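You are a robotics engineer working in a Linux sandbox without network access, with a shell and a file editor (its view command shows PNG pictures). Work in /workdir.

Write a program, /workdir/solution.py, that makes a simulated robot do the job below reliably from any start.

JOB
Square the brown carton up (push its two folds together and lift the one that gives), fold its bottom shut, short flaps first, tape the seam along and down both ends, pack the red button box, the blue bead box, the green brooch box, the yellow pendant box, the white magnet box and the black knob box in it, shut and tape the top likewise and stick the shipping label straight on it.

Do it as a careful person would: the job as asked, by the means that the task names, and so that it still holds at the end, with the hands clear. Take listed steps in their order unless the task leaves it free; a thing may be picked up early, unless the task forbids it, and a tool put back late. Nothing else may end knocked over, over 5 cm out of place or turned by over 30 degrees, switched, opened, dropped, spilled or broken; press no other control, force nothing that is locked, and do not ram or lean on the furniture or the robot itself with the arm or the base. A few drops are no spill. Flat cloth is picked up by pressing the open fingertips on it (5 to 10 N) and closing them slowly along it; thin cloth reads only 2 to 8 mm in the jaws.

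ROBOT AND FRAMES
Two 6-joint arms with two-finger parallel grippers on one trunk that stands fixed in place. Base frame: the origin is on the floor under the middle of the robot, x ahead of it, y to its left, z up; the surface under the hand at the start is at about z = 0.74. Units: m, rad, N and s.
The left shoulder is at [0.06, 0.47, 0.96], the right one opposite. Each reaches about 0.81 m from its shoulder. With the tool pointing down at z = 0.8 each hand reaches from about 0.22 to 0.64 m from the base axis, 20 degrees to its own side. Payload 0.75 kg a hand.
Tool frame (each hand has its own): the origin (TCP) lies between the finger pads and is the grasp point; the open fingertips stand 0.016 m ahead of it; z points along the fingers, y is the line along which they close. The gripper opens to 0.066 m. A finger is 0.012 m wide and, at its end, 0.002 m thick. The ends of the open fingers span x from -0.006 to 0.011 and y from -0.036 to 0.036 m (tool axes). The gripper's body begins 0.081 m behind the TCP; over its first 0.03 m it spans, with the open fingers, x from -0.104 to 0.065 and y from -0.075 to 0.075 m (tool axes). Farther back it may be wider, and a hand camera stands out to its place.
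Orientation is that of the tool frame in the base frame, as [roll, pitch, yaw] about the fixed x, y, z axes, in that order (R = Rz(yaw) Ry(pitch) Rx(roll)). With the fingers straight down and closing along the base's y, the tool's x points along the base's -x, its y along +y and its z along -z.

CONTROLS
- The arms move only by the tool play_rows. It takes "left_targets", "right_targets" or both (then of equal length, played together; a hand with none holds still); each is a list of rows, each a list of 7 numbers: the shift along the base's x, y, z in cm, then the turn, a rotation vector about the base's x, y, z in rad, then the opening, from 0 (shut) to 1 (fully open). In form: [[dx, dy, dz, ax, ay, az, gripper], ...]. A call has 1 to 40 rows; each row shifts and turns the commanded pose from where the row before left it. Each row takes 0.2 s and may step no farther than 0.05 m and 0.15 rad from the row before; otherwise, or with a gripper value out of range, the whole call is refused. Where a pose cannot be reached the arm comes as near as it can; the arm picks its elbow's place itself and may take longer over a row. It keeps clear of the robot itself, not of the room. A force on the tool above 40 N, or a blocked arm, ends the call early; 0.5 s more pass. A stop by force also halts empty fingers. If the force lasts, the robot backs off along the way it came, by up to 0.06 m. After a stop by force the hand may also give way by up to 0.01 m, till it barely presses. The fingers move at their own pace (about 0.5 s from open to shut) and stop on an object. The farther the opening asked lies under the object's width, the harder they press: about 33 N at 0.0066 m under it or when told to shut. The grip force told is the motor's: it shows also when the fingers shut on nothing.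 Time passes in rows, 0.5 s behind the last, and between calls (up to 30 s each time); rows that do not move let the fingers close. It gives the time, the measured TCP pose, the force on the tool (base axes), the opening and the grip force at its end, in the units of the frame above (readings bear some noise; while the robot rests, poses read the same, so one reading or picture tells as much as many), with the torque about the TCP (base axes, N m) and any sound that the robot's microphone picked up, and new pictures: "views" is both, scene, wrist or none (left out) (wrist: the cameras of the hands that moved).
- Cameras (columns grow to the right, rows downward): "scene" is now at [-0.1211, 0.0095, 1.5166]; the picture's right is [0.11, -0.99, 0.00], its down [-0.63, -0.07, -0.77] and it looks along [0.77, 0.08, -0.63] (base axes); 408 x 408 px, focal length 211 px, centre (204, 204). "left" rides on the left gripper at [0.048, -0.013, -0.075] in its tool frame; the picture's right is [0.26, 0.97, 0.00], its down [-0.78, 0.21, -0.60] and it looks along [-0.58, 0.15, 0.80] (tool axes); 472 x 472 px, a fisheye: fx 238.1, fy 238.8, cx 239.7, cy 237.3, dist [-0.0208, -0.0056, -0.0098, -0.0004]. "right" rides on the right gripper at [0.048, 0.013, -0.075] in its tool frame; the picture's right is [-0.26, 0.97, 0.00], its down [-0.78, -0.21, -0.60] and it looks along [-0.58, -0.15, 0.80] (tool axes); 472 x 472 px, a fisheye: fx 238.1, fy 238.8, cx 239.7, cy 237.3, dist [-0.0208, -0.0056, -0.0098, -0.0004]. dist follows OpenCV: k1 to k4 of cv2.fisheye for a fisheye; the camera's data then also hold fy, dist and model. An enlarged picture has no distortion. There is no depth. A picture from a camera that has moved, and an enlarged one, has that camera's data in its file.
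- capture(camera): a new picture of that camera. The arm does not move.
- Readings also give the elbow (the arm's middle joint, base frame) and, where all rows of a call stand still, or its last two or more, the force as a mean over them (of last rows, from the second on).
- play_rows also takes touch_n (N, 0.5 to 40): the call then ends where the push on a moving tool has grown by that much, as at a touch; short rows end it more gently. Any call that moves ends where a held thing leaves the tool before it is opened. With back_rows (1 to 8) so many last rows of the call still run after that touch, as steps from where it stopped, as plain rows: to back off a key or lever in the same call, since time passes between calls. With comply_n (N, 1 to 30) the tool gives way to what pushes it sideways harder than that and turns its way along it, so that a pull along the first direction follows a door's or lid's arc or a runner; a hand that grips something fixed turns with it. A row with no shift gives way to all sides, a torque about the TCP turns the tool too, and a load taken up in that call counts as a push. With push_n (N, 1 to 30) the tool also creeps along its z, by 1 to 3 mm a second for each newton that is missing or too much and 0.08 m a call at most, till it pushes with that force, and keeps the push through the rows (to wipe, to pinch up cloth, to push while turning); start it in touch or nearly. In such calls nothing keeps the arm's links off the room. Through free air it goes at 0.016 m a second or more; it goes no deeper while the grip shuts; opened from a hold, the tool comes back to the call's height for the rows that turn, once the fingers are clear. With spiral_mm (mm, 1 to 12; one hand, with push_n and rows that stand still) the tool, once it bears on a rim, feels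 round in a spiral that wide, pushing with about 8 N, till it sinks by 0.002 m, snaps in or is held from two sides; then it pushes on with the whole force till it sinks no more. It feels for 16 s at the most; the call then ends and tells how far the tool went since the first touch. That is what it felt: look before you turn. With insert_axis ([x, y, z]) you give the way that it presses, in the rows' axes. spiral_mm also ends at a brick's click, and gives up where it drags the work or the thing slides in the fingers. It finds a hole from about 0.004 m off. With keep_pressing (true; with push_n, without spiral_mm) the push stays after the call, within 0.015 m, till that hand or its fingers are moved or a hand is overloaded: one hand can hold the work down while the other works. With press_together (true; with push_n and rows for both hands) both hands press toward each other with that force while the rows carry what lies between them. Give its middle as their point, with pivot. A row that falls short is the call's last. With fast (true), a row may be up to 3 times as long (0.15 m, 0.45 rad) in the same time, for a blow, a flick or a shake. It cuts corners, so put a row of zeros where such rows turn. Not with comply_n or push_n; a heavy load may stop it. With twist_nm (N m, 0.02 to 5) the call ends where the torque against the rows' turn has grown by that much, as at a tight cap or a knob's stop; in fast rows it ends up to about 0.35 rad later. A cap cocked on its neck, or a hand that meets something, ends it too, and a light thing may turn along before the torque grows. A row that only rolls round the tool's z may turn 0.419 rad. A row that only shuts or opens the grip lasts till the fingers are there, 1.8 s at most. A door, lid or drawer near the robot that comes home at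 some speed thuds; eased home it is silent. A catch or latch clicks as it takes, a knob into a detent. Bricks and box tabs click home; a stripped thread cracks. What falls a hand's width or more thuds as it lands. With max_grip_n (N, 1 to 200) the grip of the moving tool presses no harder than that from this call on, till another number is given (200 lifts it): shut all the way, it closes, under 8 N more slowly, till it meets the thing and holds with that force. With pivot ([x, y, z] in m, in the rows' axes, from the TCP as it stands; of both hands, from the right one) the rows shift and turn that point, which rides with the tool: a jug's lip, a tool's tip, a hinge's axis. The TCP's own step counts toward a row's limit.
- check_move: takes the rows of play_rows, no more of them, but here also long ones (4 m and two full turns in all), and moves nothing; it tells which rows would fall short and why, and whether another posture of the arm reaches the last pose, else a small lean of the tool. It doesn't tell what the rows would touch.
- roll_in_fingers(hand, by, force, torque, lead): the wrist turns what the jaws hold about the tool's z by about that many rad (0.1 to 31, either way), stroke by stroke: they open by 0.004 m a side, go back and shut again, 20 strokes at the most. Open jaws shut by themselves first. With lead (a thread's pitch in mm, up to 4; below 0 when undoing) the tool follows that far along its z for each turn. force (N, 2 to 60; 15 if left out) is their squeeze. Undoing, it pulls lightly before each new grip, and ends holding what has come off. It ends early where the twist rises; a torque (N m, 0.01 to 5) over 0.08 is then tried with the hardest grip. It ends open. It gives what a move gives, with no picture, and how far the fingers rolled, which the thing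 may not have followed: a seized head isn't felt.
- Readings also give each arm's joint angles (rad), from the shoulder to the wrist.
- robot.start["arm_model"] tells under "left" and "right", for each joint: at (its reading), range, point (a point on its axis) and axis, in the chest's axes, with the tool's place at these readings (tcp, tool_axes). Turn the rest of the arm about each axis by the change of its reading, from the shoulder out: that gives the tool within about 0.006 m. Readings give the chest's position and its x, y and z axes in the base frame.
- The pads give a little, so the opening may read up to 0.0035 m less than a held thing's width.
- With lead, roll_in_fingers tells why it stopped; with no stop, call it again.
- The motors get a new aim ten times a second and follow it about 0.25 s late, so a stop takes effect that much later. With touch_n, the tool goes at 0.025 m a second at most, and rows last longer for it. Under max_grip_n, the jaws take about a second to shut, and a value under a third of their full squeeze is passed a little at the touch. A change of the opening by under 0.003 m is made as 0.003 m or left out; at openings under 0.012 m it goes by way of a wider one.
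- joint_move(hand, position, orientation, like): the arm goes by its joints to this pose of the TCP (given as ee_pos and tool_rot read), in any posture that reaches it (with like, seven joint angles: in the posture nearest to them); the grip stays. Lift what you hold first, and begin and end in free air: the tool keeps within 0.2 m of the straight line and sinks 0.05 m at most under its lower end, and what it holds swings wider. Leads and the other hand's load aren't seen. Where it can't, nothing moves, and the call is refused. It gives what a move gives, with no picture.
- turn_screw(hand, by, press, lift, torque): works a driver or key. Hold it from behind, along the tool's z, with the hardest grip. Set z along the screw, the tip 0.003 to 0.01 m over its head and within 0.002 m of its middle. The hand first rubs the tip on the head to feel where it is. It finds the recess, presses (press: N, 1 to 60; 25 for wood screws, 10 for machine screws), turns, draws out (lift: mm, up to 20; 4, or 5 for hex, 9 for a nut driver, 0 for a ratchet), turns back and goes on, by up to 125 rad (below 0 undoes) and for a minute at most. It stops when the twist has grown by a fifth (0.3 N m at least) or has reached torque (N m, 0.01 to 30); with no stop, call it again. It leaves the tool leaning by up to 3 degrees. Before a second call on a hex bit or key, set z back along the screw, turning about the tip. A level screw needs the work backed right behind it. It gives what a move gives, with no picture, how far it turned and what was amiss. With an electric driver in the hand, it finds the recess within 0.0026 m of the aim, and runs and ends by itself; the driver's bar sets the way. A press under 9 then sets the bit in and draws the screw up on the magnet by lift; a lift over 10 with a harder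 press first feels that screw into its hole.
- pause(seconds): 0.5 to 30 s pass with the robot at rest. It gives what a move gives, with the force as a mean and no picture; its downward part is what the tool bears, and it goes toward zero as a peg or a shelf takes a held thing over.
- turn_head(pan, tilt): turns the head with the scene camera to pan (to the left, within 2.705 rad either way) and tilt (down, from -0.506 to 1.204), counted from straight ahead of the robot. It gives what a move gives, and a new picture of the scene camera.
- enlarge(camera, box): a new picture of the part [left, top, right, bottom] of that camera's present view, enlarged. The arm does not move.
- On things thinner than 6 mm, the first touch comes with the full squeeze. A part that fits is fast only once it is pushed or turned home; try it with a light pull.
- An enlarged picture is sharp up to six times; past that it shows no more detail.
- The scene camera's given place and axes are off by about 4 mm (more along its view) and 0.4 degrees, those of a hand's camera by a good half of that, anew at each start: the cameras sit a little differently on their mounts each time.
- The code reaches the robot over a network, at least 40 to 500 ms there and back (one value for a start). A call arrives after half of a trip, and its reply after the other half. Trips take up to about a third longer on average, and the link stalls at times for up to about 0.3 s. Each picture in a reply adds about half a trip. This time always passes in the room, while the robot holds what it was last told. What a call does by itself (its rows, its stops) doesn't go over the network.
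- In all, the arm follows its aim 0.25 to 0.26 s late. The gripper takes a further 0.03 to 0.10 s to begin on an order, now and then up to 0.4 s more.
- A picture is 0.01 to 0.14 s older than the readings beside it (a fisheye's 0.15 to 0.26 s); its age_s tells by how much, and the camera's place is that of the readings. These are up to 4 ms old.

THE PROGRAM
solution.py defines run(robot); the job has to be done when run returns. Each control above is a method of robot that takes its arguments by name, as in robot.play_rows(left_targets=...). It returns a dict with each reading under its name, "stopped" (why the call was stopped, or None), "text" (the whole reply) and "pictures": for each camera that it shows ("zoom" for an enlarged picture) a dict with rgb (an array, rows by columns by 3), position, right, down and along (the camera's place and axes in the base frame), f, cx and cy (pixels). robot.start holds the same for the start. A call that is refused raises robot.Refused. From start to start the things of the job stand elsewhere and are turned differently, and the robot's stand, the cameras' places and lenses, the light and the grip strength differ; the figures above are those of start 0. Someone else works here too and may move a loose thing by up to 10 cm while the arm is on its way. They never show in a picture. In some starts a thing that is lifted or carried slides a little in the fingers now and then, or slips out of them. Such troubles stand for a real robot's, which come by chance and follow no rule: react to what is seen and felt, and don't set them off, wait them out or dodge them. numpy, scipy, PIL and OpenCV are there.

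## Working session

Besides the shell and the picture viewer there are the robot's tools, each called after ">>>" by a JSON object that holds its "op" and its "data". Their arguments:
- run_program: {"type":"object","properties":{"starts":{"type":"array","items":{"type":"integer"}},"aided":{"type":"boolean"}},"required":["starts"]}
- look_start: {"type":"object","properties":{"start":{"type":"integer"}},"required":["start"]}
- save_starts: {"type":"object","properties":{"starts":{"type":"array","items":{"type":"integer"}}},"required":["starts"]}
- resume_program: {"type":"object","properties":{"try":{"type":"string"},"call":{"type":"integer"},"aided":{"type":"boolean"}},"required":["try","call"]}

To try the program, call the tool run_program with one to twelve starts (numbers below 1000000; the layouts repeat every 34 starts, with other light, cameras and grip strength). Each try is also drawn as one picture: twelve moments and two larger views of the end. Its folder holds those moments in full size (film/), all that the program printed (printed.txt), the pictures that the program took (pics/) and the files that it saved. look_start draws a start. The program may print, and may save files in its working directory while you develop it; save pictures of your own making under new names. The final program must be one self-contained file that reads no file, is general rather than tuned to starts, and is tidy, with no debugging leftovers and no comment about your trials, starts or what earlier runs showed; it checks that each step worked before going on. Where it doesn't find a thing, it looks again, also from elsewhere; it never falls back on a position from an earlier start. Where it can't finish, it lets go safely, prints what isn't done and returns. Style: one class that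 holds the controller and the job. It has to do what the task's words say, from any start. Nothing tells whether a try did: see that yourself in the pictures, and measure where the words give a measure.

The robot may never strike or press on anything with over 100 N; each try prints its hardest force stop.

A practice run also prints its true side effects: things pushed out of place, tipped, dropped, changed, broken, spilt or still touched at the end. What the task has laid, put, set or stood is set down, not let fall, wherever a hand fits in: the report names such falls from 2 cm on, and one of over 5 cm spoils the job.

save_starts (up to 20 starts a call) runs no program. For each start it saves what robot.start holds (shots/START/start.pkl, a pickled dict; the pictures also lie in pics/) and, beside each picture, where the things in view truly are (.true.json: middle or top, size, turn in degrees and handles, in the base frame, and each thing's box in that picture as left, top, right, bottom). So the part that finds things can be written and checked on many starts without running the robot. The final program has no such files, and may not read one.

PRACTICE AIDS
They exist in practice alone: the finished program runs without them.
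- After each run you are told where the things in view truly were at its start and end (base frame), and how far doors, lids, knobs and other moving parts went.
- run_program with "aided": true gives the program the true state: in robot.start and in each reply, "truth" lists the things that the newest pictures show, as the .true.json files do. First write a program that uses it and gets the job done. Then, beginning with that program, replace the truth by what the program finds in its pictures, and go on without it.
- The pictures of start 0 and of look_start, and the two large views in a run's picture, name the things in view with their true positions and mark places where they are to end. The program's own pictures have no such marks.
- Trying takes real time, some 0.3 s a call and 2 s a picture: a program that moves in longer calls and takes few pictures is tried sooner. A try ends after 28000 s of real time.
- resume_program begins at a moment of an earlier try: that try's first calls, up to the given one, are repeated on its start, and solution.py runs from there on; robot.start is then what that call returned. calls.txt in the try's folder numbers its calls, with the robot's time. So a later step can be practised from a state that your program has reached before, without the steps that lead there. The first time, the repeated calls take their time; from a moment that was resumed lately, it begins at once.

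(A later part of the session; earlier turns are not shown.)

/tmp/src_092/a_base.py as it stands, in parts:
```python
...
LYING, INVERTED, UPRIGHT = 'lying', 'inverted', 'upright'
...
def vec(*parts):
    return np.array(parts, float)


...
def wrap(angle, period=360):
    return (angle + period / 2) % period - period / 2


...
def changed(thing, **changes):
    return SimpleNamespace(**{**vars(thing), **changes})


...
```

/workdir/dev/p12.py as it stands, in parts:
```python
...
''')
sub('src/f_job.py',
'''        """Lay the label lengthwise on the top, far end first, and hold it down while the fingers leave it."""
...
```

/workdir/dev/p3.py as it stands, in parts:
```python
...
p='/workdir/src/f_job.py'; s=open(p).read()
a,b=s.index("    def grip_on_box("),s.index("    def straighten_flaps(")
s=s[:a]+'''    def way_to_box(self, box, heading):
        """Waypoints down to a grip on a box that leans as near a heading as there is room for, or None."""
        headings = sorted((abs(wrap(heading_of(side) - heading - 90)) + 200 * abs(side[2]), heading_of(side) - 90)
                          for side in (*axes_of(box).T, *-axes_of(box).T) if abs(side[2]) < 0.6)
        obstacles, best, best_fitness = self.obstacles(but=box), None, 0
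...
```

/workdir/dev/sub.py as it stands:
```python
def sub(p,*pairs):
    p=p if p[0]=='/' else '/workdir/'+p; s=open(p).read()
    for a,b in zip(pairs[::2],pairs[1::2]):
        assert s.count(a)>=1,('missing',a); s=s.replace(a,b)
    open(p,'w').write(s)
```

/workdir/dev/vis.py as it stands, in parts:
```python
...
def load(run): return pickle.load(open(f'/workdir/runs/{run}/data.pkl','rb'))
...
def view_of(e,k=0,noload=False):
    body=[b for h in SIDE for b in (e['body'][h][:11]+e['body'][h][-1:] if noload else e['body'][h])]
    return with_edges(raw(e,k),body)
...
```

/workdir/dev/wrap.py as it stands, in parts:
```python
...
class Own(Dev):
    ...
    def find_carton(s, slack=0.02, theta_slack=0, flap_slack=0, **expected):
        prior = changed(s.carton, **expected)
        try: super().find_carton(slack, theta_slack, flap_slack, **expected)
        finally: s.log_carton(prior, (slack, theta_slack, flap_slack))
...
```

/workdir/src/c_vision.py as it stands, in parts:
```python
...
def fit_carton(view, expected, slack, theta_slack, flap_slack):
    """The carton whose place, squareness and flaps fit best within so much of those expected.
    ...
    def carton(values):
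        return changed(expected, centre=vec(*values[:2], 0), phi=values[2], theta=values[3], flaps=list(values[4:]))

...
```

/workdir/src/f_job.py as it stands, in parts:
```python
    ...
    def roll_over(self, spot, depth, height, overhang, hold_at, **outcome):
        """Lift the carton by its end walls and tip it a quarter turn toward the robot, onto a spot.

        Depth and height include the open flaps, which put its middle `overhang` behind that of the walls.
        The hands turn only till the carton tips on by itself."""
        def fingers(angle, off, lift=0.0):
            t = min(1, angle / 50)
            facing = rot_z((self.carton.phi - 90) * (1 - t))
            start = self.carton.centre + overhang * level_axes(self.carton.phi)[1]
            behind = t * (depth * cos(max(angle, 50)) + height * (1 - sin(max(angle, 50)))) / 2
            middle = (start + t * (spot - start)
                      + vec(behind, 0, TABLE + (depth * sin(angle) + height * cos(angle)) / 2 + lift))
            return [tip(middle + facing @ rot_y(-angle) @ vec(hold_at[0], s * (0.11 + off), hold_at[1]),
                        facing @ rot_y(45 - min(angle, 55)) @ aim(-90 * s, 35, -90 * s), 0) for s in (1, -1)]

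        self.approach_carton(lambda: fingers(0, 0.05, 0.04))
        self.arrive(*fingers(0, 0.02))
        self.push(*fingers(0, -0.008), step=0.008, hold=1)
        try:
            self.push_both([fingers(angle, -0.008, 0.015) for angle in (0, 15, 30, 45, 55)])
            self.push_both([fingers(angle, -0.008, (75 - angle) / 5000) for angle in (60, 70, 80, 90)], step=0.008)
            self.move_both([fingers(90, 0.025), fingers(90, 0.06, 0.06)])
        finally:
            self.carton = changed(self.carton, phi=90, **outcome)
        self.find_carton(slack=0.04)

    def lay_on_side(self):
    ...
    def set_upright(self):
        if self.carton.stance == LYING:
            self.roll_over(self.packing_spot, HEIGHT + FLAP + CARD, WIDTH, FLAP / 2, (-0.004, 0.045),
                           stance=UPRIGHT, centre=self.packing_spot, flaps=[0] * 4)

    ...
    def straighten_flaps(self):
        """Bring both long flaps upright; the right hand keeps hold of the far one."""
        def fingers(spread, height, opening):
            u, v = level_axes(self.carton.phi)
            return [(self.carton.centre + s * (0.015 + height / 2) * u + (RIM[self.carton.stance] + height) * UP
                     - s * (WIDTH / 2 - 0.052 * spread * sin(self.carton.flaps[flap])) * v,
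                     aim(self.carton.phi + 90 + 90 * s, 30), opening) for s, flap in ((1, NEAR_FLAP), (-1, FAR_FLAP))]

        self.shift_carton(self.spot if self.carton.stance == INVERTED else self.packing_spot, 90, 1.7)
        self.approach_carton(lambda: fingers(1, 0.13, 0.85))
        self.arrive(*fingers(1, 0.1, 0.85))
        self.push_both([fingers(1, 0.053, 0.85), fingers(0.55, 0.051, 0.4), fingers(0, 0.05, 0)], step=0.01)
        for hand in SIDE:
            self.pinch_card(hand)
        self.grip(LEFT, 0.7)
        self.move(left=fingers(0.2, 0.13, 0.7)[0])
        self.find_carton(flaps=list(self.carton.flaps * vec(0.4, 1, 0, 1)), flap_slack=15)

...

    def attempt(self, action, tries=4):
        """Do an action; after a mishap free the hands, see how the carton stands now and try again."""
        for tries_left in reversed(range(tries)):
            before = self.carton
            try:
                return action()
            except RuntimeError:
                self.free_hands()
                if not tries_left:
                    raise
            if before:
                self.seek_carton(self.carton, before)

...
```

```bash
cd /workdir && cat src/d_ctl.py; cat src/z_tail.py
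```

```text
# ---------------------------------------------------------------- the controller and the job

class CartonPacker:
    """Moves the arms, keeps track of the things and does the job; a step that fails raises RuntimeError."""

    def __init__(self, robot):
        self.robot, self.reading = robot, robot.start
        self.errors = np.zeros(len(ERROR_SPREAD))
        self.drawn = {hand: SimpleNamespace(side=side, shoulder=vec(0.06, 0.47 * side, 0.96))
                      for hand, side in SIDE.items()}
        self.arms = {hand: changed(arm, offset=np.zeros(6), opening=1.0, laden=False, load=[])
                     for hand, arm in self.drawn.items()}
        for hand in SIDE:
            self.take_over(hand)
        self.heard = ''
        self.head = self.spot = self.packing_spot = self.carton = self.label = None
        self.gun = self.gun_home = self.held_gun = self.held_box = None
        self.boxes, self.packed = [], []

    # ------------------------------------------------------------ moving

    def read_joints(self, hand):
        """Joint angles as read; the pose tells them more finely than their own readings do."""
        coarse = np.array(self.reading[hand + '_joint angles'])[[0, 1, 3, 4, 5, 6]]
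        axes = Rotation.from_euler('xyz', self.reading[hand + '_tool_rot']).as_matrix()
        fine = inverse(self.drawn[hand], np.array(self.reading[hand + '_ee_pos']), axes, coarse)
        return coarse if fine is None else fine

    def joints(self, hand):
        return self.read_joints(hand) + self.arms[hand].offset

    def pose(self, hand):
        return forward(self.arms[hand], self.joints(hand))

    def width(self, hand):
        return self.reading[hand + '_grip_width']

    def short_by(self, hand):
        return norm(self.pose(hand)[0] - self.arms[hand].position)

    def inward(self, hand):
        return unit((self.arms[hand].shoulder - self.pose(hand)[0]) * vec(1, 1, 0))

    def take_over(self, hand):
        """Go on from where the hand is, as the robot does at the start and after a stop."""
        arm = self.arms[hand]
        arm.q, arm.drift = self.joints(hand), np.zeros(6)
        arm.position, arm.axes = forward(arm, arm.q)
        arm.command = command_for(arm, arm.q, arm.drift)

    def play(self, paths, touching=(), **options):
        """Run a list of (joint angles, opening) for each hand. What a hand in free air is left
        short of its goal is added to its next move; a touching hand keeps pressing instead."""
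        paths = self.eased(paths)
        for first in range(0, max(map(len, paths.values())), 40):
            rows = {hand + '_targets': [self.next_row(self.arms[hand], *step) for step in path[first:first + 40]]
                    for hand, path in paths.items()}
            self.reading = self.robot.play_rows(**rows, **options)
            self.heard += ' '.join(line for line in self.reading['text'].split('\n') if 'heard' in line)
            if self.reading['stopped']:
                for hand in paths:
                    self.take_over(hand)
                raise RuntimeError(self.reading['stopped'])
        for hand in paths:
            arm = self.arms[hand]
            arm.position, arm.axes = forward(arm, arm.q)
            if hand not in touching:
                arm.q = self.joints(hand)
                arm.command = command_for(arm, arm.q, arm.drift)

    def eased(self, paths):
        """The paths with more rows wherever a joint would jump, as it does near a straight wrist."""
        joints = {hand: np.array([self.arms[hand].q] + [q for q, _ in path]) for hand, path in paths.items()}
        parts = 1 + (np.abs(np.diff(np.hstack(list(joints.values())), axis=0)).max(1) / 0.25).astype(int)
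        return {hand: [(q, path[i][1]) for i, count in enumerate(parts)
                       for q in np.linspace(*joints[hand][i:i + 2], count + 1)[1:]] for hand, path in paths.items()}

    @staticmethod
    def next_row(arm, q, opening):
        arm.drift = np.clip(arm.drift + (q - arm.q) / 0.002, -1, 1)
        arm.q, arm.opening = q, float(np.clip(opening, 0, 1))
        position, axes = command_for(arm, q, arm.drift)
        shift, turn = position - arm.command[0], turn_of(axes @ arm.command[1].T)
        shift, turn = shift / max(1, norm(shift) / 0.0495), turn / max(1, norm(turn) / 0.148)
        arm.command = arm.command[0] + shift, turned(turn) @ arm.command[1]
        return [*map(float, 100 * shift), *map(float, turn), arm.opening]

    def move(self, left=None, right=None, step=0.025, turn=0.09, hold=0, touching=(), **options):
        """Move the hands in step along straight lines, each to one waypoint or through a list of them."""
        routes = listed(left, right)
        last = {hand: (arm.position, arm.axes, arm.opening) for hand, arm in self.arms.items()}
        paths = {hand: [(self.arms[hand].q, None)] for hand in routes}
        for i in range(max(map(len, routes.values()))):
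            goals = {hand: [old if new is None else new for new, old in zip(route[min(i, len(route) - 1)], last[hand])]
                     for hand, route in routes.items()}
            legs = {hand: (goal[0] - last[hand][0], turn_of(goal[1] @ last[hand][1].T), goal[2] - last[hand][2])
                    for hand, goal in goals.items()}
            count = max(int(max(norm(shift) / step, norm(swing) / turn)) + 1 for shift, swing, _ in legs.values())
            for (hand, (shift, swing, widening)), t in product(legs.items(), np.arange(1, count + 1) / count):
                position, axes, opening = last[hand]
                q = inverse(self.arms[hand], position + t * shift, turned(t * swing) @ axes, paths[hand][-1][0])
                if not in_range(q):
                    raise RuntimeError(f'the {hand} hand cannot reach {goals[hand][0].round(2)}')
                paths[hand].append((q, opening + t * widening))
            last = goals
        self.play({hand: path[1:] + hold * path[-1:] for hand, path in paths.items()}, touching, **options)

    def push(self, left=None, right=None, step=0.012, **options):
        self.move(left, right, step=step, touching=tuple(SIDE), **options)

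    def move_both(self, pairs, **options):
        self.move(*map(list, zip(*pairs)), **options)

    def push_both(self, pairs, **options):
        self.push(*map(list, zip(*pairs)), **options)

    def arrive(self, left=None, right=None, **options):
        """Move through free air, then take up what the hands are left short."""
        self.move(left, right, **options)
        short = {hand: (None, None, None) for hand in listed(left, right) if self.short_by(hand) > 0.002}
        if short:
            self.move(**short, hold=1)

    def grip(self, hand, opening, force=200):
        self.push(**{hand: (None, None, opening)}, hold=2 if opening else 4, max_grip_n=force)

    def withdraw(self, hand, opening, distance=0.07):
        """Let go and draw back along the fingers."""
        arm = self.arms[hand]
        self.grip(hand, opening)
        self.move(**{hand: (arm.position - distance * arm.axes[:, 2], None, None)})

    def things(self, but=None):
        """The loose things that are known to lie about; the packed boxes go with the carton."""
        packed = [placed_thing(box, self.carton.centre, self.carton.phi) for box in self.packed]
        return [thing for thing in (*packed, *self.boxes, self.label, None if self.held_gun else self.gun)
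                if thing and thing is not but and thing is not self.held_box and thing.lost_at is None]

    def obstacles(self, but=None):
        return sum(map(blocks_of, self.things(but)), ROOM + (carton_blocks(self.carton) if self.carton else []))

    def room_at(self, postures, obstacles):
        """How far the arms named are from the things and from the other arm at these joint angles."""
        bodies = {hand: arm_blocks(arm, postures.get(hand, arm.q), arm.opening, arm.load)
                  for hand, arm in self.arms.items()}
        return min(clearance(skin(bodies[hand]), obstacles + bodies[RIGHT if hand == LEFT else LEFT])
                   for hand in postures)

    def joint_line(self, stops):
        """Postures, one for each row, on straight lines between postures."""
        for a, b in zip(stops, stops[1:]):
            poses = [[forward(self.arms[hand], q) for q in np.linspace(a[hand], b[hand], 9)] for hand in a]
            count = 1 + int(8 * max(max(norm(m[0] - n[0]) / 0.04, norm(turn_of(m[1] @ n[1].T)) / 0.135)
                                    for line in poses for m, n in zip(line, line[1:])))
            for t in np.arange(1, count + 1) / count:
                yield {hand: a[hand] + t * (b[hand] - a[hand]) for hand in a}

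    def clear_route(self, first, goals):
        """The most direct of a few routes from postures to waypoints that keeps clear of everything."""
        def postures(poses, lift=0.0, aside=0.0):
            return {hand: inverse(self.arms[hand], pose[0] + vec(0, aside * SIDE[hand], lift), pose[1])
                    for hand, pose in poses.items()}

        starts = {hand: forward(self.arms[hand], q) for hand, q in first.items()}
        final, obstacles = postures(goals), self.obstacles()
        if not all(map(in_range, final.values())):
            raise RuntimeError('a hand cannot reach its place')
        wanted = 0.9 * min(0.025, self.room_at(first, obstacles), self.room_at(final, obstacles))
        detours, routes = [[]], []
        for way in ((0.05,), (0.1,), (0.05, 0.08), (0.16,), (0.12, 0.1)):
            out, back = postures(starts, *way), postures(goals, *way)
            detours += [[back], [out], [out, back]]
        for detour in detours:
            if all(in_range(q) for stop in detour for q in stop.values()):
                route = list(self.joint_line([first, *detour, final]))
                rooms = np.minimum([self.room_at(stop, obstacles) for stop in route], 0.025)
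                if rooms.min() >= max(wanted, 0.012):
                    return route
                routes.append((((0.025 - rooms) ** 2).sum(), route))
        return min(routes, key=lambda entry: entry[0])[1]

    def travel(self, left=None, right=None):
        """Move the hands by their joints and round obstacles, each to a waypoint or through a list of them."""
        routes = listed(left, right)
        stop, paths = {hand: self.arms[hand].q for hand in routes}, {hand: [] for hand in routes}
        for waypoints in zip(*routes.values()):
            for stop in self.clear_route(stop, dict(zip(routes, waypoints))):
                for hand, (_, _, opening) in zip(routes, waypoints):
                    paths[hand].append((stop[hand], self.arms[hand].opening if opening is None else opening))
        self.play(paths)

    def ease_at(self, hand, position, axes):
        """1 for a pose well away from the joints' ends, full stretch and a straight wrist; down to 0."""
        q = inverse(self.arms[hand], position, axes)
        if not in_range(q):
            return 0
        return min(1, q[4] / 0.35, (q[2] - 0.5) / 0.3, *(q - JOINT_LOW) / 0.15, *(JOINT_HIGH - q) / 0.15)

    def fitness(self, hand, waypoint, obstacles, room=0.006):
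        """1 for a waypoint that the arm reaches at ease with so much room round the gripper; down to 0."""
        position, axes, opening = waypoint
        ease = self.ease_at(hand, position, axes)
        return ease and np.clip(gap_between(placed(hand_blocks(opening), position, axes), obstacles) / room, 0, ease)

    def step_aside(self, *hands):
        """Take hands to the sides of the carton, out of the way of the view on it."""
        self.wait_at({hand: (vec(0.38, 0.02 + 0.27 * SIDE[hand], 1.02), aim(-60 * SIDE[hand], 20), None) for hand in hands})

    def park(self, *hands):
        """Take hands off the table, out of the way of the view on all of it."""
        self.wait_at({hand: (vec(0.22, 0.56 * SIDE[hand], 1.03), aim(20 * SIDE[hand], 0), None) for hand in hands})

    def wait_at(self, places):
        if self.held_gun and RIGHT in places:
            places[RIGHT] = self.gun_swing()[1]
        self.travel(**places)

    # ------------------------------------------------------------ looking

    def scene_view(self, point, radius):
        """An enlarged picture of what lies within a radius of a point."""
        size = len(self.head.rgb)
        half = int(min(radius / norm(point - self.head.position) * self.head.focal[0], size / 2))
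        column, row = np.clip(project(self.head, point)[0], half, size - half).astype(int).tolist()
        reply = self.robot.enlarge(camera='scene', box=[column - half, row - half, column + half, row + half])
        return true_scene_view(as_view(reply['pictures']['zoom']), self.errors)

    def hand_view(self, hand):
        self.reading = self.robot.pause(seconds=0.5)
        view = as_view(self.robot.capture(camera=hand)['pictures'][hand])
        return true_hand_view(changed(view, hand=hand, arm=self.drawn[hand], q=self.read_joints(hand)), self.errors)

    def calibrate(self):
        self.park(LEFT, RIGHT)
        self.head = as_view(self.robot.turn_head(pan=0, tilt=0.85)['pictures']['scene'])
        hand_views = []
        for rise in (0.0, 0.015):
            tiles = [self.scene_view(vec(0.46, y, TABLE), 0.2) for y in (0.42, 0.14, -0.14, -0.42)]
            for x, left_y, right_y, z, heading, lean, roll in SURVEY_POSES:
                self.travel((vec(x, left_y, z + rise), aim(heading, lean, roll), 1),
                            (vec(x, right_y, z + rise), aim(-heading, lean, -roll), 1))
                hand_views += [self.hand_view(hand) for hand in SIDE]
            self.park(LEFT, RIGHT)
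            errors, marks = find_errors(tiles, hand_views)
            if np.all((marks.reshape(-1, 2) >= 15).sum(0) >= 6):
                break
        else:
            raise RuntimeError('the cameras do not agree on the table')
        self.errors = errors
        for hand, arm in self.arms.items():
            own = errors[ARM_ERRORS[hand]]
            arm.offset, arm.shoulder, arm.q = own[:6], arm.shoulder + own[6:9], arm.q + own[:6]
            arm.position, arm.axes = forward(arm, arm.q)
            arm.command = command_for(arm, arm.q, arm.drift)



def run(robot):
    CartonPacker(robot).do_job()
```

```bash
cd /workdir && cat dev/wrap.py
```

```text
# ================================================================ dev wrapper
import os, pickle, sys, time, faulthandler, traceback
np.set_printoptions(precision=3, suppress=True, linewidth=160)
MOCK = os.getcwd().startswith('/tmp/mock')
def mm(a): return np.round(np.asarray(a) * 1000).astype(int)
def caller():
    f = sys._getframe(2); skip = ('play', 'move', 'push', 'move_both', 'push_both', 'arrive', 'travel', 'grip', 'withdraw', 'roll', '<lambda>', 'approach_carton', 'approach', 'find_carton', 'note', 'log_carton', 'seek_carton', 'wait_at', 'find', 'looks_for')
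    first = f.f_code.co_name
    while f.f_code.co_name in skip: first = f.f_code.co_name; f = f.f_back
    return f'{f.f_code.co_name}:{f.f_lineno}/{first}'


_adjust = adjust_errors
def adjust_errors(tiles, views, errors, reach, tol):
    e, m = _adjust(tiles, views, errors, reach, tol)
    if reach < 10:
        pickle.dump((tiles, views, e), open('cal.pkl', 'wb')); print('t0 MARKS', m[::2], m[1::2], file=open('marks.txt', 'a'))
        if FORCE_CAL: m = m + 99
    return e, m


class Dev(CartonPacker):
    def __init__(s, robot):
        s.count = 0; s.T = {}; s.data = []; s.ims = []; s.log = open('log.txt', 'w'); s.stance = LYING
        class Spy:
            Refused = robot.Refused; start = robot.start
            def __getattr__(_, n):
                def call(**k):
                    r = getattr(robot, n)(**k); s.count += 1
                    for t in r.get('truth') or []:
                        if r.get('pictures'): s.T[t['name'].replace('brown carton ', '')] = {**t, 't': s.reading['time_s'], 'n': s.count}
                    return r
                return call
        super().__init__(Spy())

    def say(s, *a, loud=False):
        line = f"t{s.reading['time_s']:.0f} " + ' '.join(map(str, a)); print(line, file=s.log, flush=True)
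        if loud: print(line)

    def play(s, paths, touching=(), **k):
        goal = {h: forward(s.arms[h], p[-1][0]) for h, p in paths.items()}
        try: super().play(paths, touching, **k)
        finally:
            r = s.reading; o = [caller()]
            for h in paths:
                p, R = s.pose(h); o.append(f"{h[0]}{mm(p)} e{mm(p - goal[h][0])} F{np.round(r[h + '_ft_force']).astype(int)}" + (f" w{s.width(h) * 1000:.1f}" if s.arms[h].opening < .99 else ''))
            if s.held_gun and RIGHT in paths and s.carton.stance != LYING: o.append(f'roller{mm(s.roller_place())} q5 {s.joints(RIGHT)[4]:.2f}')
            o += [l[:70] for l in r['text'].split('\n') if 'heard' in l]
            s.say(*o)
            if r['stopped']: s.say('STOP', o[0], r['stopped'][:150], loud=True)

    def roller_place(self):
        """Where the roller is: along the seam, beside it and over the carton's top."""
        position, tool = self.pose(RIGHT)
        roller = position + tool @ (self.held_gun.origin + self.held_gun.axes @ GUN_ROLLER)
        return (roller - self.on_top(0, 0, 0)) @ np.c_[(*level_axes(self.carton.phi), UP)]

    def true_carton(s, c):
        T = {n: t for n, t in s.T.items() if 'wall' in n or 'flap' in n or n == 'brown carton'}
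        if MOCK or not T: return c
        last = max(t['n'] for t in T.values()); now = {n: t for n, t in T.items() if t['n'] == last}
        wall = max((t for n, t in T.items() if 'wall' in n), key=lambda x: x['n'])
        theta = 180 - wall['now'] if 'back' in wall['name'] else wall['now']; b = wall['axis'][2]
        stance = LYING if abs(b) < .5 else INVERTED if b > 0 else UPRIGHT
        if wall['n'] != last: stance = c.stance
        sides = ('back', 'left', 'front', 'right') if stance == UPRIGHT else ('front', 'left', 'back', 'right')
        names = ['brown carton' if n == 'front' else n + ' wall' for n in sides] + [f'{n} {e} flap' for e in (('top', 'bottom') if stance == UPRIGHT else ('bottom', 'top')) for n in sides]
        m = SimpleNamespace(stance=stance, centre=np.zeros(3), phi=0, theta=180 - theta if stance == UPRIGHT else theta, flaps=[now[n]['now'] if n in now else f for n, f in zip(names[4:8], c.flaps)], seen=[n in now for n in names[4:8]])
        A, B = [], []
        for n, (ce, ax, h) in zip(names, carton_blocks(m)):
            if n in now:
                if 'flap' in n: A.append(ce - h[1] * ax[:, 1]); B.append(now[n]['pivot'])
                if 'flap' not in n or n in names[4:8] or stance == LYING: A.append(ce); B.append(now[n]['centre'])
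        A, B = np.array(A), np.array(B)
        if len(A) < 3: return changed(c, tilt=-1, age=99)
        za, zb = A[:, 0] + 1j * A[:, 1], B[:, 0] + 1j * B[:, 1]
        phi = np.degrees(np.angle(np.vdot(za - za.mean(), zb - zb.mean()))); d = B - A @ rot_z(phi).T; centre = d.mean(0) * vec(1, 1, 0)
        return changed(m, centre=centre, phi=c.phi + wrap(phi - c.phi), tilt=mm(np.abs(d - centre).max(0)), age=s.reading['time_s'] - max(t['t'] for t in T.values()))

    def true_thing(s, name, period):
        t = s.T[name]; return SimpleNamespace(centre=np.array(t['centre']), phi=wrap(t['yaw'] + (90 if 'label' in name else 0), period), tilt=t['tilt'])

    def true_held(s):
        t = s.T['red tape gun']; p, R = s.pose(RIGHT); a = (np.array(t['centre']) - p) @ R; d = a - (np.array(t['handles'][0]) - p) @ R
        beta = np.degrees(np.arctan2(d[2], d[0])); return SimpleNamespace(origin=a, axes=rot_y(-beta) @ np.diag([1., -1, -1]), beta=beta, twist=np.degrees(np.arcsin(d[1] / norm(d))) + 10.25)

    def note(s, kind, views, prior, truth, **more):
        if MOCK: return
        body = {h: arm_blocks(a, s.joints(h), s.width(h) / .066, a.load) for h, a in s.arms.items()}
        s.data.append(dict(kind=kind, tag=caller(), t=s.reading['time_s'], prior=prior, truth=truth, body=body, poses={h: s.pose(h) for h in SIDE}, boxes=[changed(b) for b in s.things()], carton=s.carton,
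                           views=[changed(v, rgb=cv2.imencode('.jpg', v.rgb, [cv2.IMWRITE_JPEG_QUALITY, 98, cv2.IMWRITE_JPEG_SAMPLING_FACTOR, cv2.IMWRITE_JPEG_SAMPLING_FACTOR_444])[1]) for v in views], **more))

    @staticmethod
    def show(c): return f"{c.stance[:3]} {mm(c.centre[:2])} phi{c.phi:.0f} th{c.theta:.0f} f{np.round(c.flaps).astype(int)}" + (f' tilt{c.tilt} age{c.age:.0f}' if hasattr(c, 'tilt') else '')

    def state(s): return {k: v for k, v in vars(s).items() if k not in ('robot', 'reading', 'data', 'ims', 'log', 'last')}


class Own(Dev):
    """own perception; the truth, if any, is only logged"""
    def scene_view(s, *a): s.last = super().scene_view(*a); return s.last
    def hand_view(s, *a): s.last = super().hand_view(*a); return s.last
    def log_carton(s, prior, slack):
        t = s.true_carton(s.carton); c = s.carton; s.note('carton', [s.last], prior, t, slack=slack, found=c)
        s.say('  LOOK', caller(), s.show(c), f"q{getattr(c, 'quality', 0):.2f} off", mm(c.centre - prior.centre)[:2],
              *([f'err{mm(c.centre - t.centre)[:2]} {c.phi - t.phi:.0f} {c.theta - t.theta:.0f} {t.stance[:3]} tf{np.round(t.flaps).astype(int)} tilt{t.tilt}'] if hasattr(t, 'seen') else []))
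    def find_carton(s, slack=0.02, theta_slack=0, flap_slack=0, **expected):
        prior = changed(s.carton, **expected)
        try: super().find_carton(slack, theta_slack, flap_slack, **expected)
        finally: s.log_carton(prior, (slack, theta_slack, flap_slack))
    def seek_carton(s, *g):
        try: super().seek_carton(*g)
        finally: s.carton and s.log_carton(g[0], (.15, 90, 50))
    def looks_for(s, thing, *a):
        for k, (v, r) in enumerate(super().looks_for(thing, *a)):
            n = 'red tape gun' if thing.name == GUN else thing.name
            s.note(thing.name, [s.last], changed(thing), s.true_thing(n, 360) if n in s.T else None, slack=r)
            if k: s.say('AGAIN', thing.name, k, loud=True)
            yield v, r
    def find(s, thing, *a, **k):
        p = changed(thing); super().find(thing, *a, **k); t = s.data[-1]['truth']
        s.say('  LOOK', thing.name, mm(thing.centre), f'{thing.phi:.0f} q{thing.quality:.2f}', *(['off', mm(thing.centre - p.centre)] if k else []), *(['err', mm(thing.centre - t.centre)] if t else [])); return thing
    def find_fallen(s, thing, hand):
        global fit_fallen
        real = fit_fallen
        def spy(looks, th, others):
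            t0 = time.process_time(); f = real(looks, th, others); n = 'red tape gun' if th.name == GUN else th.name
            t = s.T.get(n); t = t if t and s.count - t['n'] < 9 else None
            s.note('fallen', [changed(v, edges=None) for v, _, _ in looks], changed(th), t, where=[l[1:] for l in looks], others=others, found=f)
            s.say('FALLEN', th.name[:8], *([mm(f.centre), f'phi{f.phi:.0f} up{axes_of(f)[2].round(1)} q{f.quality:.0f}'] if f else ['none']), *(['true', mm(t['centre']), t['tilt']] if t else []), f'cpu{time.process_time() - t0:.0f}')
            return f
        fit_fallen = spy
        try: super().find_fallen(thing, hand)
        finally: fit_fallen = real
    def plan_regrip(s):
        p = super().plan_regrip()
        s.say('  PLAN', *([mm(p[0][0]), p[0][1][:, 2].round(2), '->', p[1][1][:, 2].round(2), round(p[2].phi), p[2].rest[2].round(1)] if p else ['none'])); return p
    def find_held_gun(s):
        was = s.held_gun
        try: super().find_held_gun()
        finally: s.note('held', [s.last], was, None)
        h = s.held_gun; s.say('  HELD', s.reading['right_grasp_force'], mm(h.origin), f'beta {np.degrees(np.arcsin(h.axes[2, 0])):.1f}')
    def tape_is_on(s):
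        ok = super().tape_is_on(); s.note('tape', [s.last], s.carton, s.carton); s.say('  TAPE', ok); return ok
    def lay_label(s):
        global fit_held_label
        real = fit_held_label
        def spy(v, *a):
            t = real(v, *a); s.note('hanging', [v], a, None); s.say('ASKEW', round(t, 1)); return t
        fit_held_label = spy
        try: super().lay_label()
        finally: fit_held_label = real
    def label_on_top(s):
        try: t = super().label_on_top()
        finally: s.note('stuck', [s.last], s.carton, None)
        s.say('LABEL', mm((t.centre - s.on_top(0, 0, 0)) @ np.c_[level_axes(s.carton.phi)]), round(wrap(t.phi - s.carton.phi, 180), 1)); return t
    def free_hands(s):
        e = sys.exc_info()[1]; s.say('RETRY', str(e)[:90], [f'{f.name}:{f.lineno}' for f in traceback.extract_tb(e.__traceback__)][1:3], loud=True)
        if s.carton: s.note('fail', [s.scene_view(s.carton.centre + .85 * UP, .3)], None, None)
        if TRIES > 1: super().free_hands()


def idle(): pass


def run(robot):
    faulthandler.dump_traceback_later(LIMIT, exit=True, file=open('hang.txt', 'w'))
    s = globals()[CLASS](robot); t0 = time.time(); k = 0
    if RESUME: vars(s).update(pickle.load(open(f'/workdir/runs/{RESUME}/state{FIRST}.pkl', 'rb')))
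    for t in s.T.values(): t.setdefault('n', -1)
    try:
        for k, action in list(enumerate(b for _, actions in s.steps() for a in actions for b in [idle] * (a.__name__ == 'shut_end') + [a]))[FIRST:LAST]:
            pickle.dump(s.state(), open(f'state{k}.pkl', 'wb')); s.say('==', k, action.__name__, f'real {time.time() - t0:.0f}')
            s.attempt(action, tries=TRIES)
        pickle.dump(s.state(), open(f'state{k + 1}.pkl', 'wb')); s.say('END', s.show(s.true_carton(s.carton)), f'real {time.time() - t0:.0f}', loud=True)
    except Exception as e:
        s.say('FAILED', k, repr(e)[:200], [f'{f.name}:{f.lineno}' for f in traceback.extract_tb(e.__traceback__)][2:6], s.carton and s.show(s.true_carton(s.carton)), loud=True)
        if MOCK: print('FAILED', k, repr(e)[:200], [f'{f.name}:{f.lineno}' for f in traceback.extract_tb(e.__traceback__)][2:], file=sys.stderr)
    finally:
        faulthandler.cancel_dump_traceback_later(); pickle.dump(s.data, open('data.pkl', 'wb'))


FORCE_CAL = False
LIMIT, CLASS, RESUME, FIRST, LAST, TRIES = 3600, 'Own', None, 0, 99, 4
```

```bash
cd /workdir && cat dev/vis.py | head -60; cat dev/sub.py; grep -h "LOOK" runs/093_start172/log.txt | grep -v "box\|gun \|label" | cut -c1-190 | sed -n 14,60p
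```

```text
import sys,pickle,glob,time; sys.path.insert(0,'/workdir')
import solution as S
from solution import *
cv2.setNumThreads(1)
def load(run): return pickle.load(open(f'/workdir/runs/{run}/data.pkl','rb'))
def raw(e,k=0):
    v=e['views'][k]; return changed(v,rgb=cv2.imdecode(v.rgb,1))
def view_of(e,k=0,noload=False):
    body=[b for h in SIDE for b in (e['body'][h][:11]+e['body'][h][-1:] if noload else e['body'][h])]
    return with_edges(raw(e,k),body)
def draw(v,*shapes,k=2):
    im=cv2.resize(v.rgb[...,::-1],None,fx=k,fy=k,interpolation=cv2.INTER_CUBIC)
    if hasattr(v,'clear'): im[cv2.resize(v.clear,None,fx=k,fy=k)==0,0]=160
    for sh,col in zip(shapes,((0,255,0),(255,0,255))):
        m,s=outline(sh,v,10); a,b=project(v,m-.2*s)[0],project(v,m+.2*s)[0]
        for p,q in zip(a,b): cv2.line(im,tuple(int(x) for x in ((p+.5)*k-.5).round()),tuple(int(x) for x in ((q+.5)*k-.5).round()),col,1)
    return im
def sheet(ims,n=3):
    ims=[cv2.resize(i,ims[0].shape[1::-1]) for i in ims]; n=min(n,len(ims))
    while len(ims)%n: ims.append(ims[0]*0)
    cv2.imwrite('/workdir/v.png',np.vstack([np.hstack(ims[i:i+n]) for i in range(0,len(ims),n)]))
def sub(p,*pairs):
    p=p if p[0]=='/' else '/workdir/'+p; s=open(p).read()
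    for a,b in zip(pairs[::2],pairs[1::2]):
        assert s.count(a)>=1,('missing',a); s=s.replace(a,b)
    open(p,'w').write(s)
t266   LOOK shut_end:1437/find_carton inv [396   7] phi151 th88 f[47 87 50 88] q0.26 off [ 9 12] err[ 4 -5] -0 -1 inv tf[48 88 49 88] tilt[1 1 1]
t309   LOOK lay_tape:1606/approach_carton inv [396   7] phi151 th88 f[47 87 50 88] q0.26 off [0 0] err[ 4 -5] -0 -1 inv tf[48 88 49 88] tilt[1 1 1]
t359   LOOK lay_tape:1631/find_carton inv [397   8] phi151 th88 f[90 90 90 90] q0.23 off [1 1] err[ 4 -5] -0 -1 inv tf[90 90 90 90] tilt[1 1 0]
t388   LOOK lay_tape:1643/find_carton inv [399   4] phi152 th88 f[90 90 90 90] q0.22 off [ 2 -4] err[ 4 -5] -1 -1 inv tf[90 90 90 90] tilt[1 0 0]
t410   LOOK shift_carton:1409/approach_carton inv [399   4] phi152 th88 f[90 90 90 90] q0.23 off [0 0] err[ 4 -5] -1 -1 inv tf[90 90 90 90] tilt[1 0 0]
t421   LOOK shift_carton:1416/find_carton inv [388  -4] phi92 th88 f[90 90 90 90] q0.24 off [3 1] err[ 3 -6] -0 -1 inv tf[90 90 90 90] tilt[1 1 0]
t425   LOOK roll_over:1664/approach_carton inv [388  -4] phi92 th88 f[90 90 90 90] q0.24 off [0 0] err[ 3 -6] -0 -1 inv tf[90 90 90 90] tilt[1 0 0]
t437   LOOK roll_over:1673/find_carton lyi [354  -4] phi90 th88 f[90 90 90 90] q0.23 off [7 2] err[ 2 -4] -1 -1 lyi tf[90 90 90 90] tilt[1 1 1]
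t440   LOOK roll_over:1664/approach_carton lyi [354  -4] phi90 th88 f[90 90 90 90] q0.22 off [0 0] err[ 2 -4] -1 -1 lyi tf[90 90 90 90] tilt[1 1 1]
t452   LOOK roll_over:1673/find_carton upr [365  50] phi90 th88 f[0 0 0 0] q0.22 off [0 0] err[ 5 -6] -0 -3 upr tf[1 0 0 0] tilt[1 0 1]
t468   LOOK attempt:1957/seek_carton upr [367  53] phi90 th88 f[-2 -9  4 -2] q0.16 off [2 3] err[ 7 -3] -0 -3 upr tf[1 0 1 0] tilt[0 0 1]
t474   LOOK spread_flaps:1695/approach_carton upr [367  48] phi89 th88 f[-2 -9  4 -2] q0.15 off [ 0 -6] err[ 7 -8] -1 -3 upr tf[1 0 1 0] tilt[0 0 1]
t485   LOOK spread_flaps:1701/find_carton upr [368  53] phi88 th88 f[-35   0 -34   0] q0.24 off [1 5] err[ 5 -3] -0 -3 upr tf[-35   0 -33   0] tilt[1 0 1]
t649   LOOK straighten_flaps:1840/approach_carton upr [367  48] phi88 th88 f[-35   0 -34   0] q0.22 off [-1 -6] err[ 4 -9] -0 -3 upr tf[-34   0 -33   0] tilt[1 0 1]
t660   LOOK straighten_flaps:1847/find_carton upr [372  48] phi89 th88 f[-13   0   2   8] q0.19 off [5 1] err[ 7 -8] -1 -3 upr tf[-12   0   0   0] tilt[0 0 1]
t673   LOOK crease_left_flap:1312/find_carton upr [372  52] phi89 th91 f[-16  57   0  -1] q0.24 off [0 6] err[ 7 -5] -0 -0 upr tf[-12  56  -1   0] tilt[1 1 1]
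t713   LOOK fold_flaps:1371/find_carton upr [373  51] phi84 th91 f[12 92 49 88] q0.24 off [ 2 -1] err[ 4 -5] -1 -0 upr tf[12 88 48 86] tilt[1 1 1]
t717   LOOK shift_carton:1409/approach_carton upr [374  51] phi84 th91 f[12 92 49 88] q0.24 off [1 0] err[ 5 -5] -1 -0 upr tf[12 88 48 86] tilt[1 1 1]
t727   LOOK shift_carton:1416/find_carton upr [390  -6] phi149 th91 f[12 92 49 88] q0.26 off [ 5 -1] err[ 4 -5] -1 -0 upr tf[12 92 47 85] tilt[1 1 1]
t730   LOOK shut_end:1429/approach_carton upr [390  -6] phi150 th91 f[12 92 49 88] q0.25 off [1 0] err[ 5 -5] -1 -0 upr tf[12 88 47 85] tilt[1 1 1]
t742   LOOK shut_end:1437/find_carton upr [399   8] phi156 th91 f[44 87 52 87] q0.28 off [ 8 14] err[ 3 -5] -1 -0 upr tf[44 88 52 88] tilt[1 1 1]
t784   LOOK lay_tape:1606/approach_carton upr [399   8] phi156 th91 f[44 87 52 87] q0.28 off [0 0] err[ 3 -5] -1 -0 upr tf[44 88 52 88] tilt[1 1 1]
t836   LOOK lay_tape:1631/find_carton upr [399   8] phi156 th91 f[90 90 90 90] q0.21 off [0 0] err[ 3 -5] -1 -0 upr tf[90 90 90 90] tilt[1 1 1]
t864   LOOK lay_tape:1643/find_carton upr [402   7] phi156 th91 f[90 90 90 90] q0.22 off [ 3 -1] err[ 4 -5] -1 -0 upr tf[90 90 90 90] tilt[1 1 1]
t887   LOOK shift_carton:1409/approach_carton upr [401   7] phi156 th91 f[90 90 90 90] q0.22 off [-1  0] err[ 3 -5] -1 -0 upr tf[90 90 90 90] tilt[1 1 1]
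t897   LOOK shift_carton:1416/find_carton upr [415 -10] phi151 th91 f[90 90 90 90] q0.23 off [ 0 -5] err[ 3 -6] -0 -0 upr tf[90 90 90 90] tilt[1 1 1]
t970   LOOK shift_carton:1409/approach_carton upr [417 -10] phi151 th91 f[90 90 90 90] q0.21 off [0 0] err[ 3 -5] -1 -0 upr tf[90 90 90 90] tilt[1 1 1]
t982   LOOK shift_carton:1416/find_carton upr [389  -3] phi91 th91 f[90 90 90 90] q0.20 off [4 2] err[ 3 -6] -1 -0 upr tf[90 90 90 90] tilt[1 1 1]
```

```bash
cd /workdir/dev && cat > q1.py <<'E'
from vis import *
for run in sorted(glob.glob('/workdir/runs/093_*')):
    run=run.split('/')[-1]
    D=[e for e in load(run) if e['kind']=='carton' and e['prior'].stance==UPRIGHT][:2]
    o=[]
    for e in D:
        v=view_of(e); p=e['prior']
        a=fit_carton(v,p,0.04,0,0); b=fit_carton(v,changed(p,theta=180-p.theta),0.04,4,0)
        o.append(f"{e['tag'][:10]} th{p.theta:.0f} q{a.quality:.2f} -> th{b.theta:.0f} q{b.quality:.2f} true{e['truth'].theta:.0f}")
    print(run,*o)
E
timeout 550 python3 q1.py
```

```text
093_start170 roll_over: th88 q0.17 -> th91 q0.22 true91 spread_fla th88 q0.18 -> th92 q0.23 true91
093_start171 roll_over: th88 q0.15 -> th92 q0.20 true92 spread_fla th88 q0.17 -> th92 q0.21 true92
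093_start172 roll_over: th88 q0.12 -> th92 q0.18 true91 attempt:19 th88 q0.13 -> th92 q0.18 true91
093_start173 roll_over: th90 q0.18 -> th92 q0.20 true92 spread_fla th90 q0.18 -> th92 q0.20 true92
093_start174 roll_over: th89 q0.20 -> th91 q0.22 true91 spread_fla th89 q0.20 -> th92 q0.23 true91
093_start175 roll_over: th89 q0.20 -> th91 q0.22 true91 spread_fla th89 q0.21 -> th91 q0.23 true91
093_start176 roll_over: th89 q0.22 -> th91 q0.23 true90 spread_fla th89 q0.22 -> th91 q0.22 true90
093_start177 roll_over: th90 q0.14 -> th92 q0.19 true93 spread_fla th90 q0.14 -> th92 q0.19 true93
093_start178 roll_over: th88 q0.18 -> th92 q0.21 true91 spread_fla th88 q0.17 -> th94 q0.18 true91
093_start179 roll_over: th88 q0.17 -> th92 q0.19 true91 spread_fla th88 q0.17 -> th91 q0.19 true91
093_start183 roll_over: th88 q0.19 -> th92 q0.22 true91 spread_fla th88 q0.20 -> th90 q0.22 true91
093_start189 roll_over: th90 q0.22 -> th91 q0.25 true92 spread_fla th90 q0.22 -> th91 q0.24 true92
```

```bash
cd /workdir && cp -r src /tmp/src_093 && cat > dev/p13.py <<'E'
from sub import sub
sub('src/f_job.py',
"""            self.carton = changed(self.carton, phi=90, **outcome)
        self.find_carton(slack=0.04)
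""","""            self.carton = changed(self.carton, phi=90, **outcome)
        self.find_carton(slack=0.04, theta_slack=3)
""",
"""stance=UPRIGHT, centre=self.packing_spot, flaps=[0] * 4)""",
"""stance=UPRIGHT, centre=self.packing_spot, theta=180 - self.carton.theta, flaps=[0] * 4)""",
"""flaps=list(self.carton.flaps * vec(0.4, 1, 0, 1)), flap_slack=15)""",
"""flaps=list(np.minimum(self.carton.flaps * vec(0.4, 1, 0, 1), 57)), flap_slack=15)""",
"def attempt(self, action, tries=4):","def attempt(self, action, tries=6):")
sub('dev/wrap.py',"None, 0, 99, 4","None, 0, 99, 6")
E
cd dev && python3 p13.py && cd .. && ./mk.sh "LIMIT=7200" && (ASKEW=15 timeout 280 python3 dev/mock2.py 4 0 2>&1 | tail -8; ASKEW=-15 timeout 280 python3 dev/mock2.py 4 0 2>&1 | tail -8)
```

```text
lay_label:1912/withdraw things right 4:0.000 0:0.010 (2)
lay_label:1913/move things right 4:0.000 0:0.010 (2)
lay_tape:1649/move -laden r 0:-0.527 (1)
lay_tape:1655/arrive -laden r 0:-0.541 (1)
press_on_wall:1599/roll -laden r 0:-0.539 (1)
lay_tape:1657/roll -laden r 0:-0.535 (1)
lay_tape:1659/roll -laden r 0:-0.535 (1)
lay_tape:1660/move -laden r 0:-0.535 (1)
lay_label:1907/move limit3 right 4:0.054 0:0.065 (2)
lay_label:1912/withdraw limit3 right 4:0.074 (1)
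lay_tape:1649/move -laden r 0:-0.527 (1)
lay_tape:1655/arrive -laden r 0:-0.541 (1)
press_on_wall:1599/roll -laden r 0:-0.539 (1)
lay_tape:1657/roll -laden r 0:-0.535 (1)
lay_tape:1659/roll -laden r 0:-0.535 (1)
lay_tape:1660/move -laden r 0:-0.535 (1)
```

```bash
cd /workdir && (ASKEW=15 timeout 280 python3 dev/mock2.py 4 0 2>&1 | grep -i "label\|FAIL"; echo; ASKEW=0 timeout 280 python3 dev/mock2.py 4 0 2>&1 | grep -i "label\|FAIL"); sed -n 1,140p src/a_base.py
```

```text
lay_label:1912/withdraw things right 4:0.000 0:0.010 (2)
lay_label:1913/move things right 4:0.000 0:0.010 (2)

lay_label:1912/withdraw things right 4:0.010 (1)
lay_label:1913/move things right 4:0.010 (1)
"""Squares up a flat carton, tapes its bottom, packs six boxes, tapes its top and labels it.

Lengths are in metres, joint angles in radians and all other angles in degrees.
A waypoint is (position, axes, opening), where None keeps what the hand has.
A block is (centre, axes, half sizes); things and arms are modelled as lists of blocks.
The carton's length lies along u, at the heading phi; v is level and points to the right of u.
"""
from contextlib import suppress
from itertools import islice, product, takewhile
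from types import SimpleNamespace

import cv2
import numpy as np
from scipy.ndimage import map_coordinates
from scipy.optimize import minimize
from scipy.spatial.transform import Rotation

LEFT, RIGHT = 'left', 'right'
SIDE = {LEFT: 1, RIGHT: -1}
UP = np.array([0.0, 0.0, 1.0])

TABLE, BOARD, FEEDER = 0.74, 0.752, 0.827
# Things are sought up to this x; behind it stands the leaflet, whose drawings look like them.
FARTHEST = 0.62
LENGTH, WIDTH, HEIGHT, FLAP, CARD = 0.21, 0.15, 0.096, 0.075, 0.004
LYING, INVERTED, UPRIGHT = 'lying', 'inverted', 'upright'
RIM = {INVERTED: 0.912, UPRIGHT: 0.839}
TAPING_HEADING = 149
NEAR_FLAP, LEFT_FLAP, FAR_FLAP, RIGHT_FLAP = range(4)
GUN, LABEL = 'tape gun', 'shipping label'
# The boxes in their order, with the colours of their lids as shares of the white of their stickers.
BOXES = {'red button box': (0.75, 0.28, 0.24), 'blue bead box': (0.29, 0.45, 0.72),
         'green brooch box': (0.34, 0.57, 0.38), 'yellow pendant box': (0.92, 0.77, 0.22),
         'white magnet box': (0.97, 0.98, 1.0), 'black knob box': (0.23, 0.23, 0.23)}
BOX_HALF = np.array([0.026, 0.026, 0.017])
# The places in the carton as (column, row), in the order in which they are filled.
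SLOTS, COLUMN, ROW = [(column, row) for row in (1, -1) for column in (1, -1, 0)], 0.056, 0.036
LABEL_HALF, LABEL_ASIDE = np.array([0.057, 0.038, 0.0003]), -0.026
# Places on the tape gun: x runs toward its nose and z up, as it lies on its board.
GUN_GRIP = np.array([-0.038, -0.017, -0.009])
GUN_ROLL = np.array([0.038, 0.0105, 0.0])
GUN_ROLLER = np.array([0.141, -0.051, 0.0])
GUN_HALF_HEIGHT = 0.029
# How far the fingers lean toward the gun's nose, for the arm to reach all of the seam.
GUN_LEAN = {INVERTED: 26, UPRIGHT: 32}


# ---------------------------------------------------------------- geometry

def vec(*parts):
    return np.array(parts, float)


def norm(a):
    return np.linalg.norm(a, axis=-1)


def unit(a):
    return a / (norm(a)[..., None] + 1e-12)


def sin(angle):
    return np.sin(np.radians(angle))


def cos(angle):
    return np.cos(np.radians(angle))


def wrap(angle, period=360):
    return (angle + period / 2) % period - period / 2


def rot_x(angle):
    c, s = cos(angle), sin(angle)
    return np.array([[1, 0, 0], [0, c, -s], [0, s, c]])


def rot_y(angle):
    c, s = cos(angle), sin(angle)
    return np.array([[c, 0, s], [0, 1, 0], [-s, 0, c]])


def rot_z(angle):
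    c, s = cos(angle), sin(angle)
    return np.array([[c, -s, 0], [s, c, 0], [0, 0, 1]])


def turn_of(matrix):
    return Rotation.from_matrix(matrix).as_rotvec()


def turned(rotation_vector):
    return Rotation.from_rotvec(rotation_vector).as_matrix()


def heading_of(direction):
    return np.degrees(np.arctan2(direction[1], direction[0]))


def level_axes(phi):
    return vec(cos(phi), sin(phi), 0), vec(sin(phi), -cos(phi), 0)


def aim(heading, lean, roll=0):
    """Axes of a tool whose fingers lean from straight down toward a heading."""
    return rot_z(heading) @ rot_y(180 - lean) @ rot_z(roll)


def tip(point, axes, opening):
    """Waypoint that puts the middle of the fingertips at a point."""
    return point - 0.016 * axes[:, 2], axes, opening


def tip_corner(point, axes):
    """Waypoint that puts the leading corners of the open fingertips at a point."""
    return point - axes @ vec(-0.006, 0, 0.016), axes, 0.8


def listed(left, right):
    """The hands that have a waypoint or a list of them, each with a list."""
    return {hand: route if isinstance(route, list) else [route]
            for hand, route in ((LEFT, left), (RIGHT, right)) if route is not None}


def block(low, high):
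    low, high = vec(*low), vec(*high)
    return (low + high) / 2, np.eye(3), np.abs(high - low) / 2


def placed(blocks, origin, axes):
    return [(origin + axes @ centre, axes @ own, half) for centre, own, half in blocks]


def stacked(blocks):
    return [np.array(part) for part in zip(*blocks)]


def skin(blocks, spacing=0.025):
    """Points spread over blocks."""
```

```bash
cd /workdir && grep -n "STOP\|RETRY" runs/093_start176/log.txt | cut -c1-230; n=$(grep -n "STOP" runs/093_start176/log.txt | head -1 | cut -d: -f1); sed -n "$((n-14)),$((n+16))p" runs/093_start176/log.txt | cut -c1-200
```

```text
131:t319 STOP press_on_wall:1577/roll stopped in row 3 (right hand): the arm was blocked; the commanded pose is now the measured one
132:t319 RETRY stopped in row 3 (right hand): the arm was blocked; the commanded pose is now the measured ['lay_tape:1615', 'press_on_wall:1577']
140:t328 STOP free_hands:1933/move stopped in row 4 (right hand): the force on the tool passed its limit at 40 N (the readings are from after the stop); the commanded pose is now the me
143:t332 STOP step_aside:972/wait_at stopped in row 4 (right hand): the force on the tool passed its limit at 40 N (the readings are from after the stop); the commanded pose is now the me
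146:t344 STOP return_gun:1553/travel stopped in row 4 (right hand): the force on the tool passed its limit at 40 N (the readings are from after the stop); the commanded pose is now the me
147:t344 RETRY stopped in row 4 (right hand): the force on the tool passed its limit at 40 N (the reading ['lay_tape:1604', 'fetch_gun:1456']
t287 grip_gun:1466/arrive r[ 422 -312  816] e[-1 -2 -1] F[-5 -3  2] w45.8
t289 grip_gun:1467/arrive r[ 444 -310  772] e[0 1 0] F[-5 -2  4] w45.8
t290 grip_gun:1468/grip r[ 446 -311  772] e[1 1 0] F[-6 -2  4] w21.9
t296 fetch_gun:1463/travel r[ 482 -244 1119] e[ 2  1 -1] F[ 0  2 -9] w21.8 roller[-146 -187   26] q5 0.72
t298   HELD 28.0 [ 40 -17  11] beta 30.3
t303 lay_tape:1606/approach_carton r[ 558 -140 1119] e[-3  0 -1] F[-11  -4  -8] w21.8 roller[-147  -71   29] q5 0.96
t303   LOOK lay_tape:1606/approach_carton inv [397   2] phi155 th89 f[46 86 51 87] q0.26 off [0 0] err[-1 -5] -0 0 inv tf[47 88 50 88] tilt[0 1 1]
t304   HELD 28.1 [ 40 -17  11] beta 30.2
t311 hold_top:1591/travel l[ 324   32 1007] e[-2 -3 -2] F[-4  7 -2]
t312 hold_top:1592/arrive l[327  36 988] e[ 1  1 -1] F[ 0 -2  3]
t314 hold_top:1593/push l[327  33 933] e[ 1 -2 15] F[ 0 -2 14]
t316 lay_tape:1612/move r[ 580  -69 1030] e[4 1 1] F[ 3  1 -1] w21.8 roller[-138    2  -59] q5 0.78
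t318 lay_tape:1613/move r[ 571  -67 1010] e[  2   0 -30] F[24 12 -8] w21.8 roller[-124   -5  -77] q5 0.76
t319 press_on_wall:1577/roll r[ 568  -64 1003] e[ 34 -14 -41] F[-8 -3 -6] w21.8 roller[-121   -8  -84] q5 0.75
t319 STOP press_on_wall:1577/roll stopped in row 3 (right hand): the arm was blocked; the commanded pose is now the measured one
t319 RETRY stopped in row 3 (right hand): the arm was blocked; the commanded pose is now the measured ['lay_tape:1615', 'press_on_wall:1577']
t320 free_hands:1925/push l[330  28 959] e[ 3 -5 26] F[ 0  1 -4]
t321 free_hands:1930/grip l[330  28 959] e[ 3 -5 26] F[ 0  2 -4]
t323 free_hands:1933/move l[ 329   27 1047] e[ 1 -6 25] F[ 0  0 -4]
t324 free_hands:1933/move l[ 328   33 1026] e[1 0 3] F[ 0 -1  3]
t325 free_hands:1925/push r[ 568  -65 1001] e[ 0  0 -2] F[-12  -6  -4] w21.8 roller[-120   -9  -86] q5 0.76
t327 free_hands:1933/move r[ 569  -67 1087] e[ 1 -2 -6] F[-14  -6  -8] w21.8 roller[-120  -11    0] q5 0.95
t328 free_hands:1933/move r[ 557  -77 1019] e[ 52  38 -74] F[-10  -6  -7] w21.8 roller[-106  -41  -61] q5 0.90
t328 STOP free_hands:1933/move stopped in row 4 (right hand): the force on the tool passed its limit at 40 N (the readings are from after the stop); the commanded pose is now the me
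t331 step_aside:972/wait_at l[ 378  288 1031] e[-2 -2 11] F[ 6 -4  2]
t332 step_aside:972/wait_at r[ 564 -131  971] e[  84  114 -149] F[-10  -4  -6] w21.9 roller[-125  -96 -102] q5 0.92
t332 STOP step_aside:972/wait_at stopped in row 4 (right hand): the force on the tool passed its limit at 40 N (the readings are from after the stop); the commanded pose is now the me
t332   LOOK attempt:1957/seek_carton inv [377   8] phi153 th89 f[48 85 52 88] q0.25 off [-20   6] err[-2 -4] -0 -0 inv tf[50 85 51 87] tilt[1 0 1]
t344 return_gun:1553/travel r[ 552 -165  935] e[108 146 147] F[-9 -3 -5] w21.8 roller[-147 -126 -135] q5 0.86
t344 STOP return_gun:1553/travel stopped in row 4 (right hand): the force on the tool passed its limit at 40 N (the readings are from after the stop); the commanded pose is now the me
t344 RETRY stopped in row 4 (right hand): the force on the tool passed its limit at 40 N (the reading ['lay_tape:1604', 'fetch_gun:1456']
```

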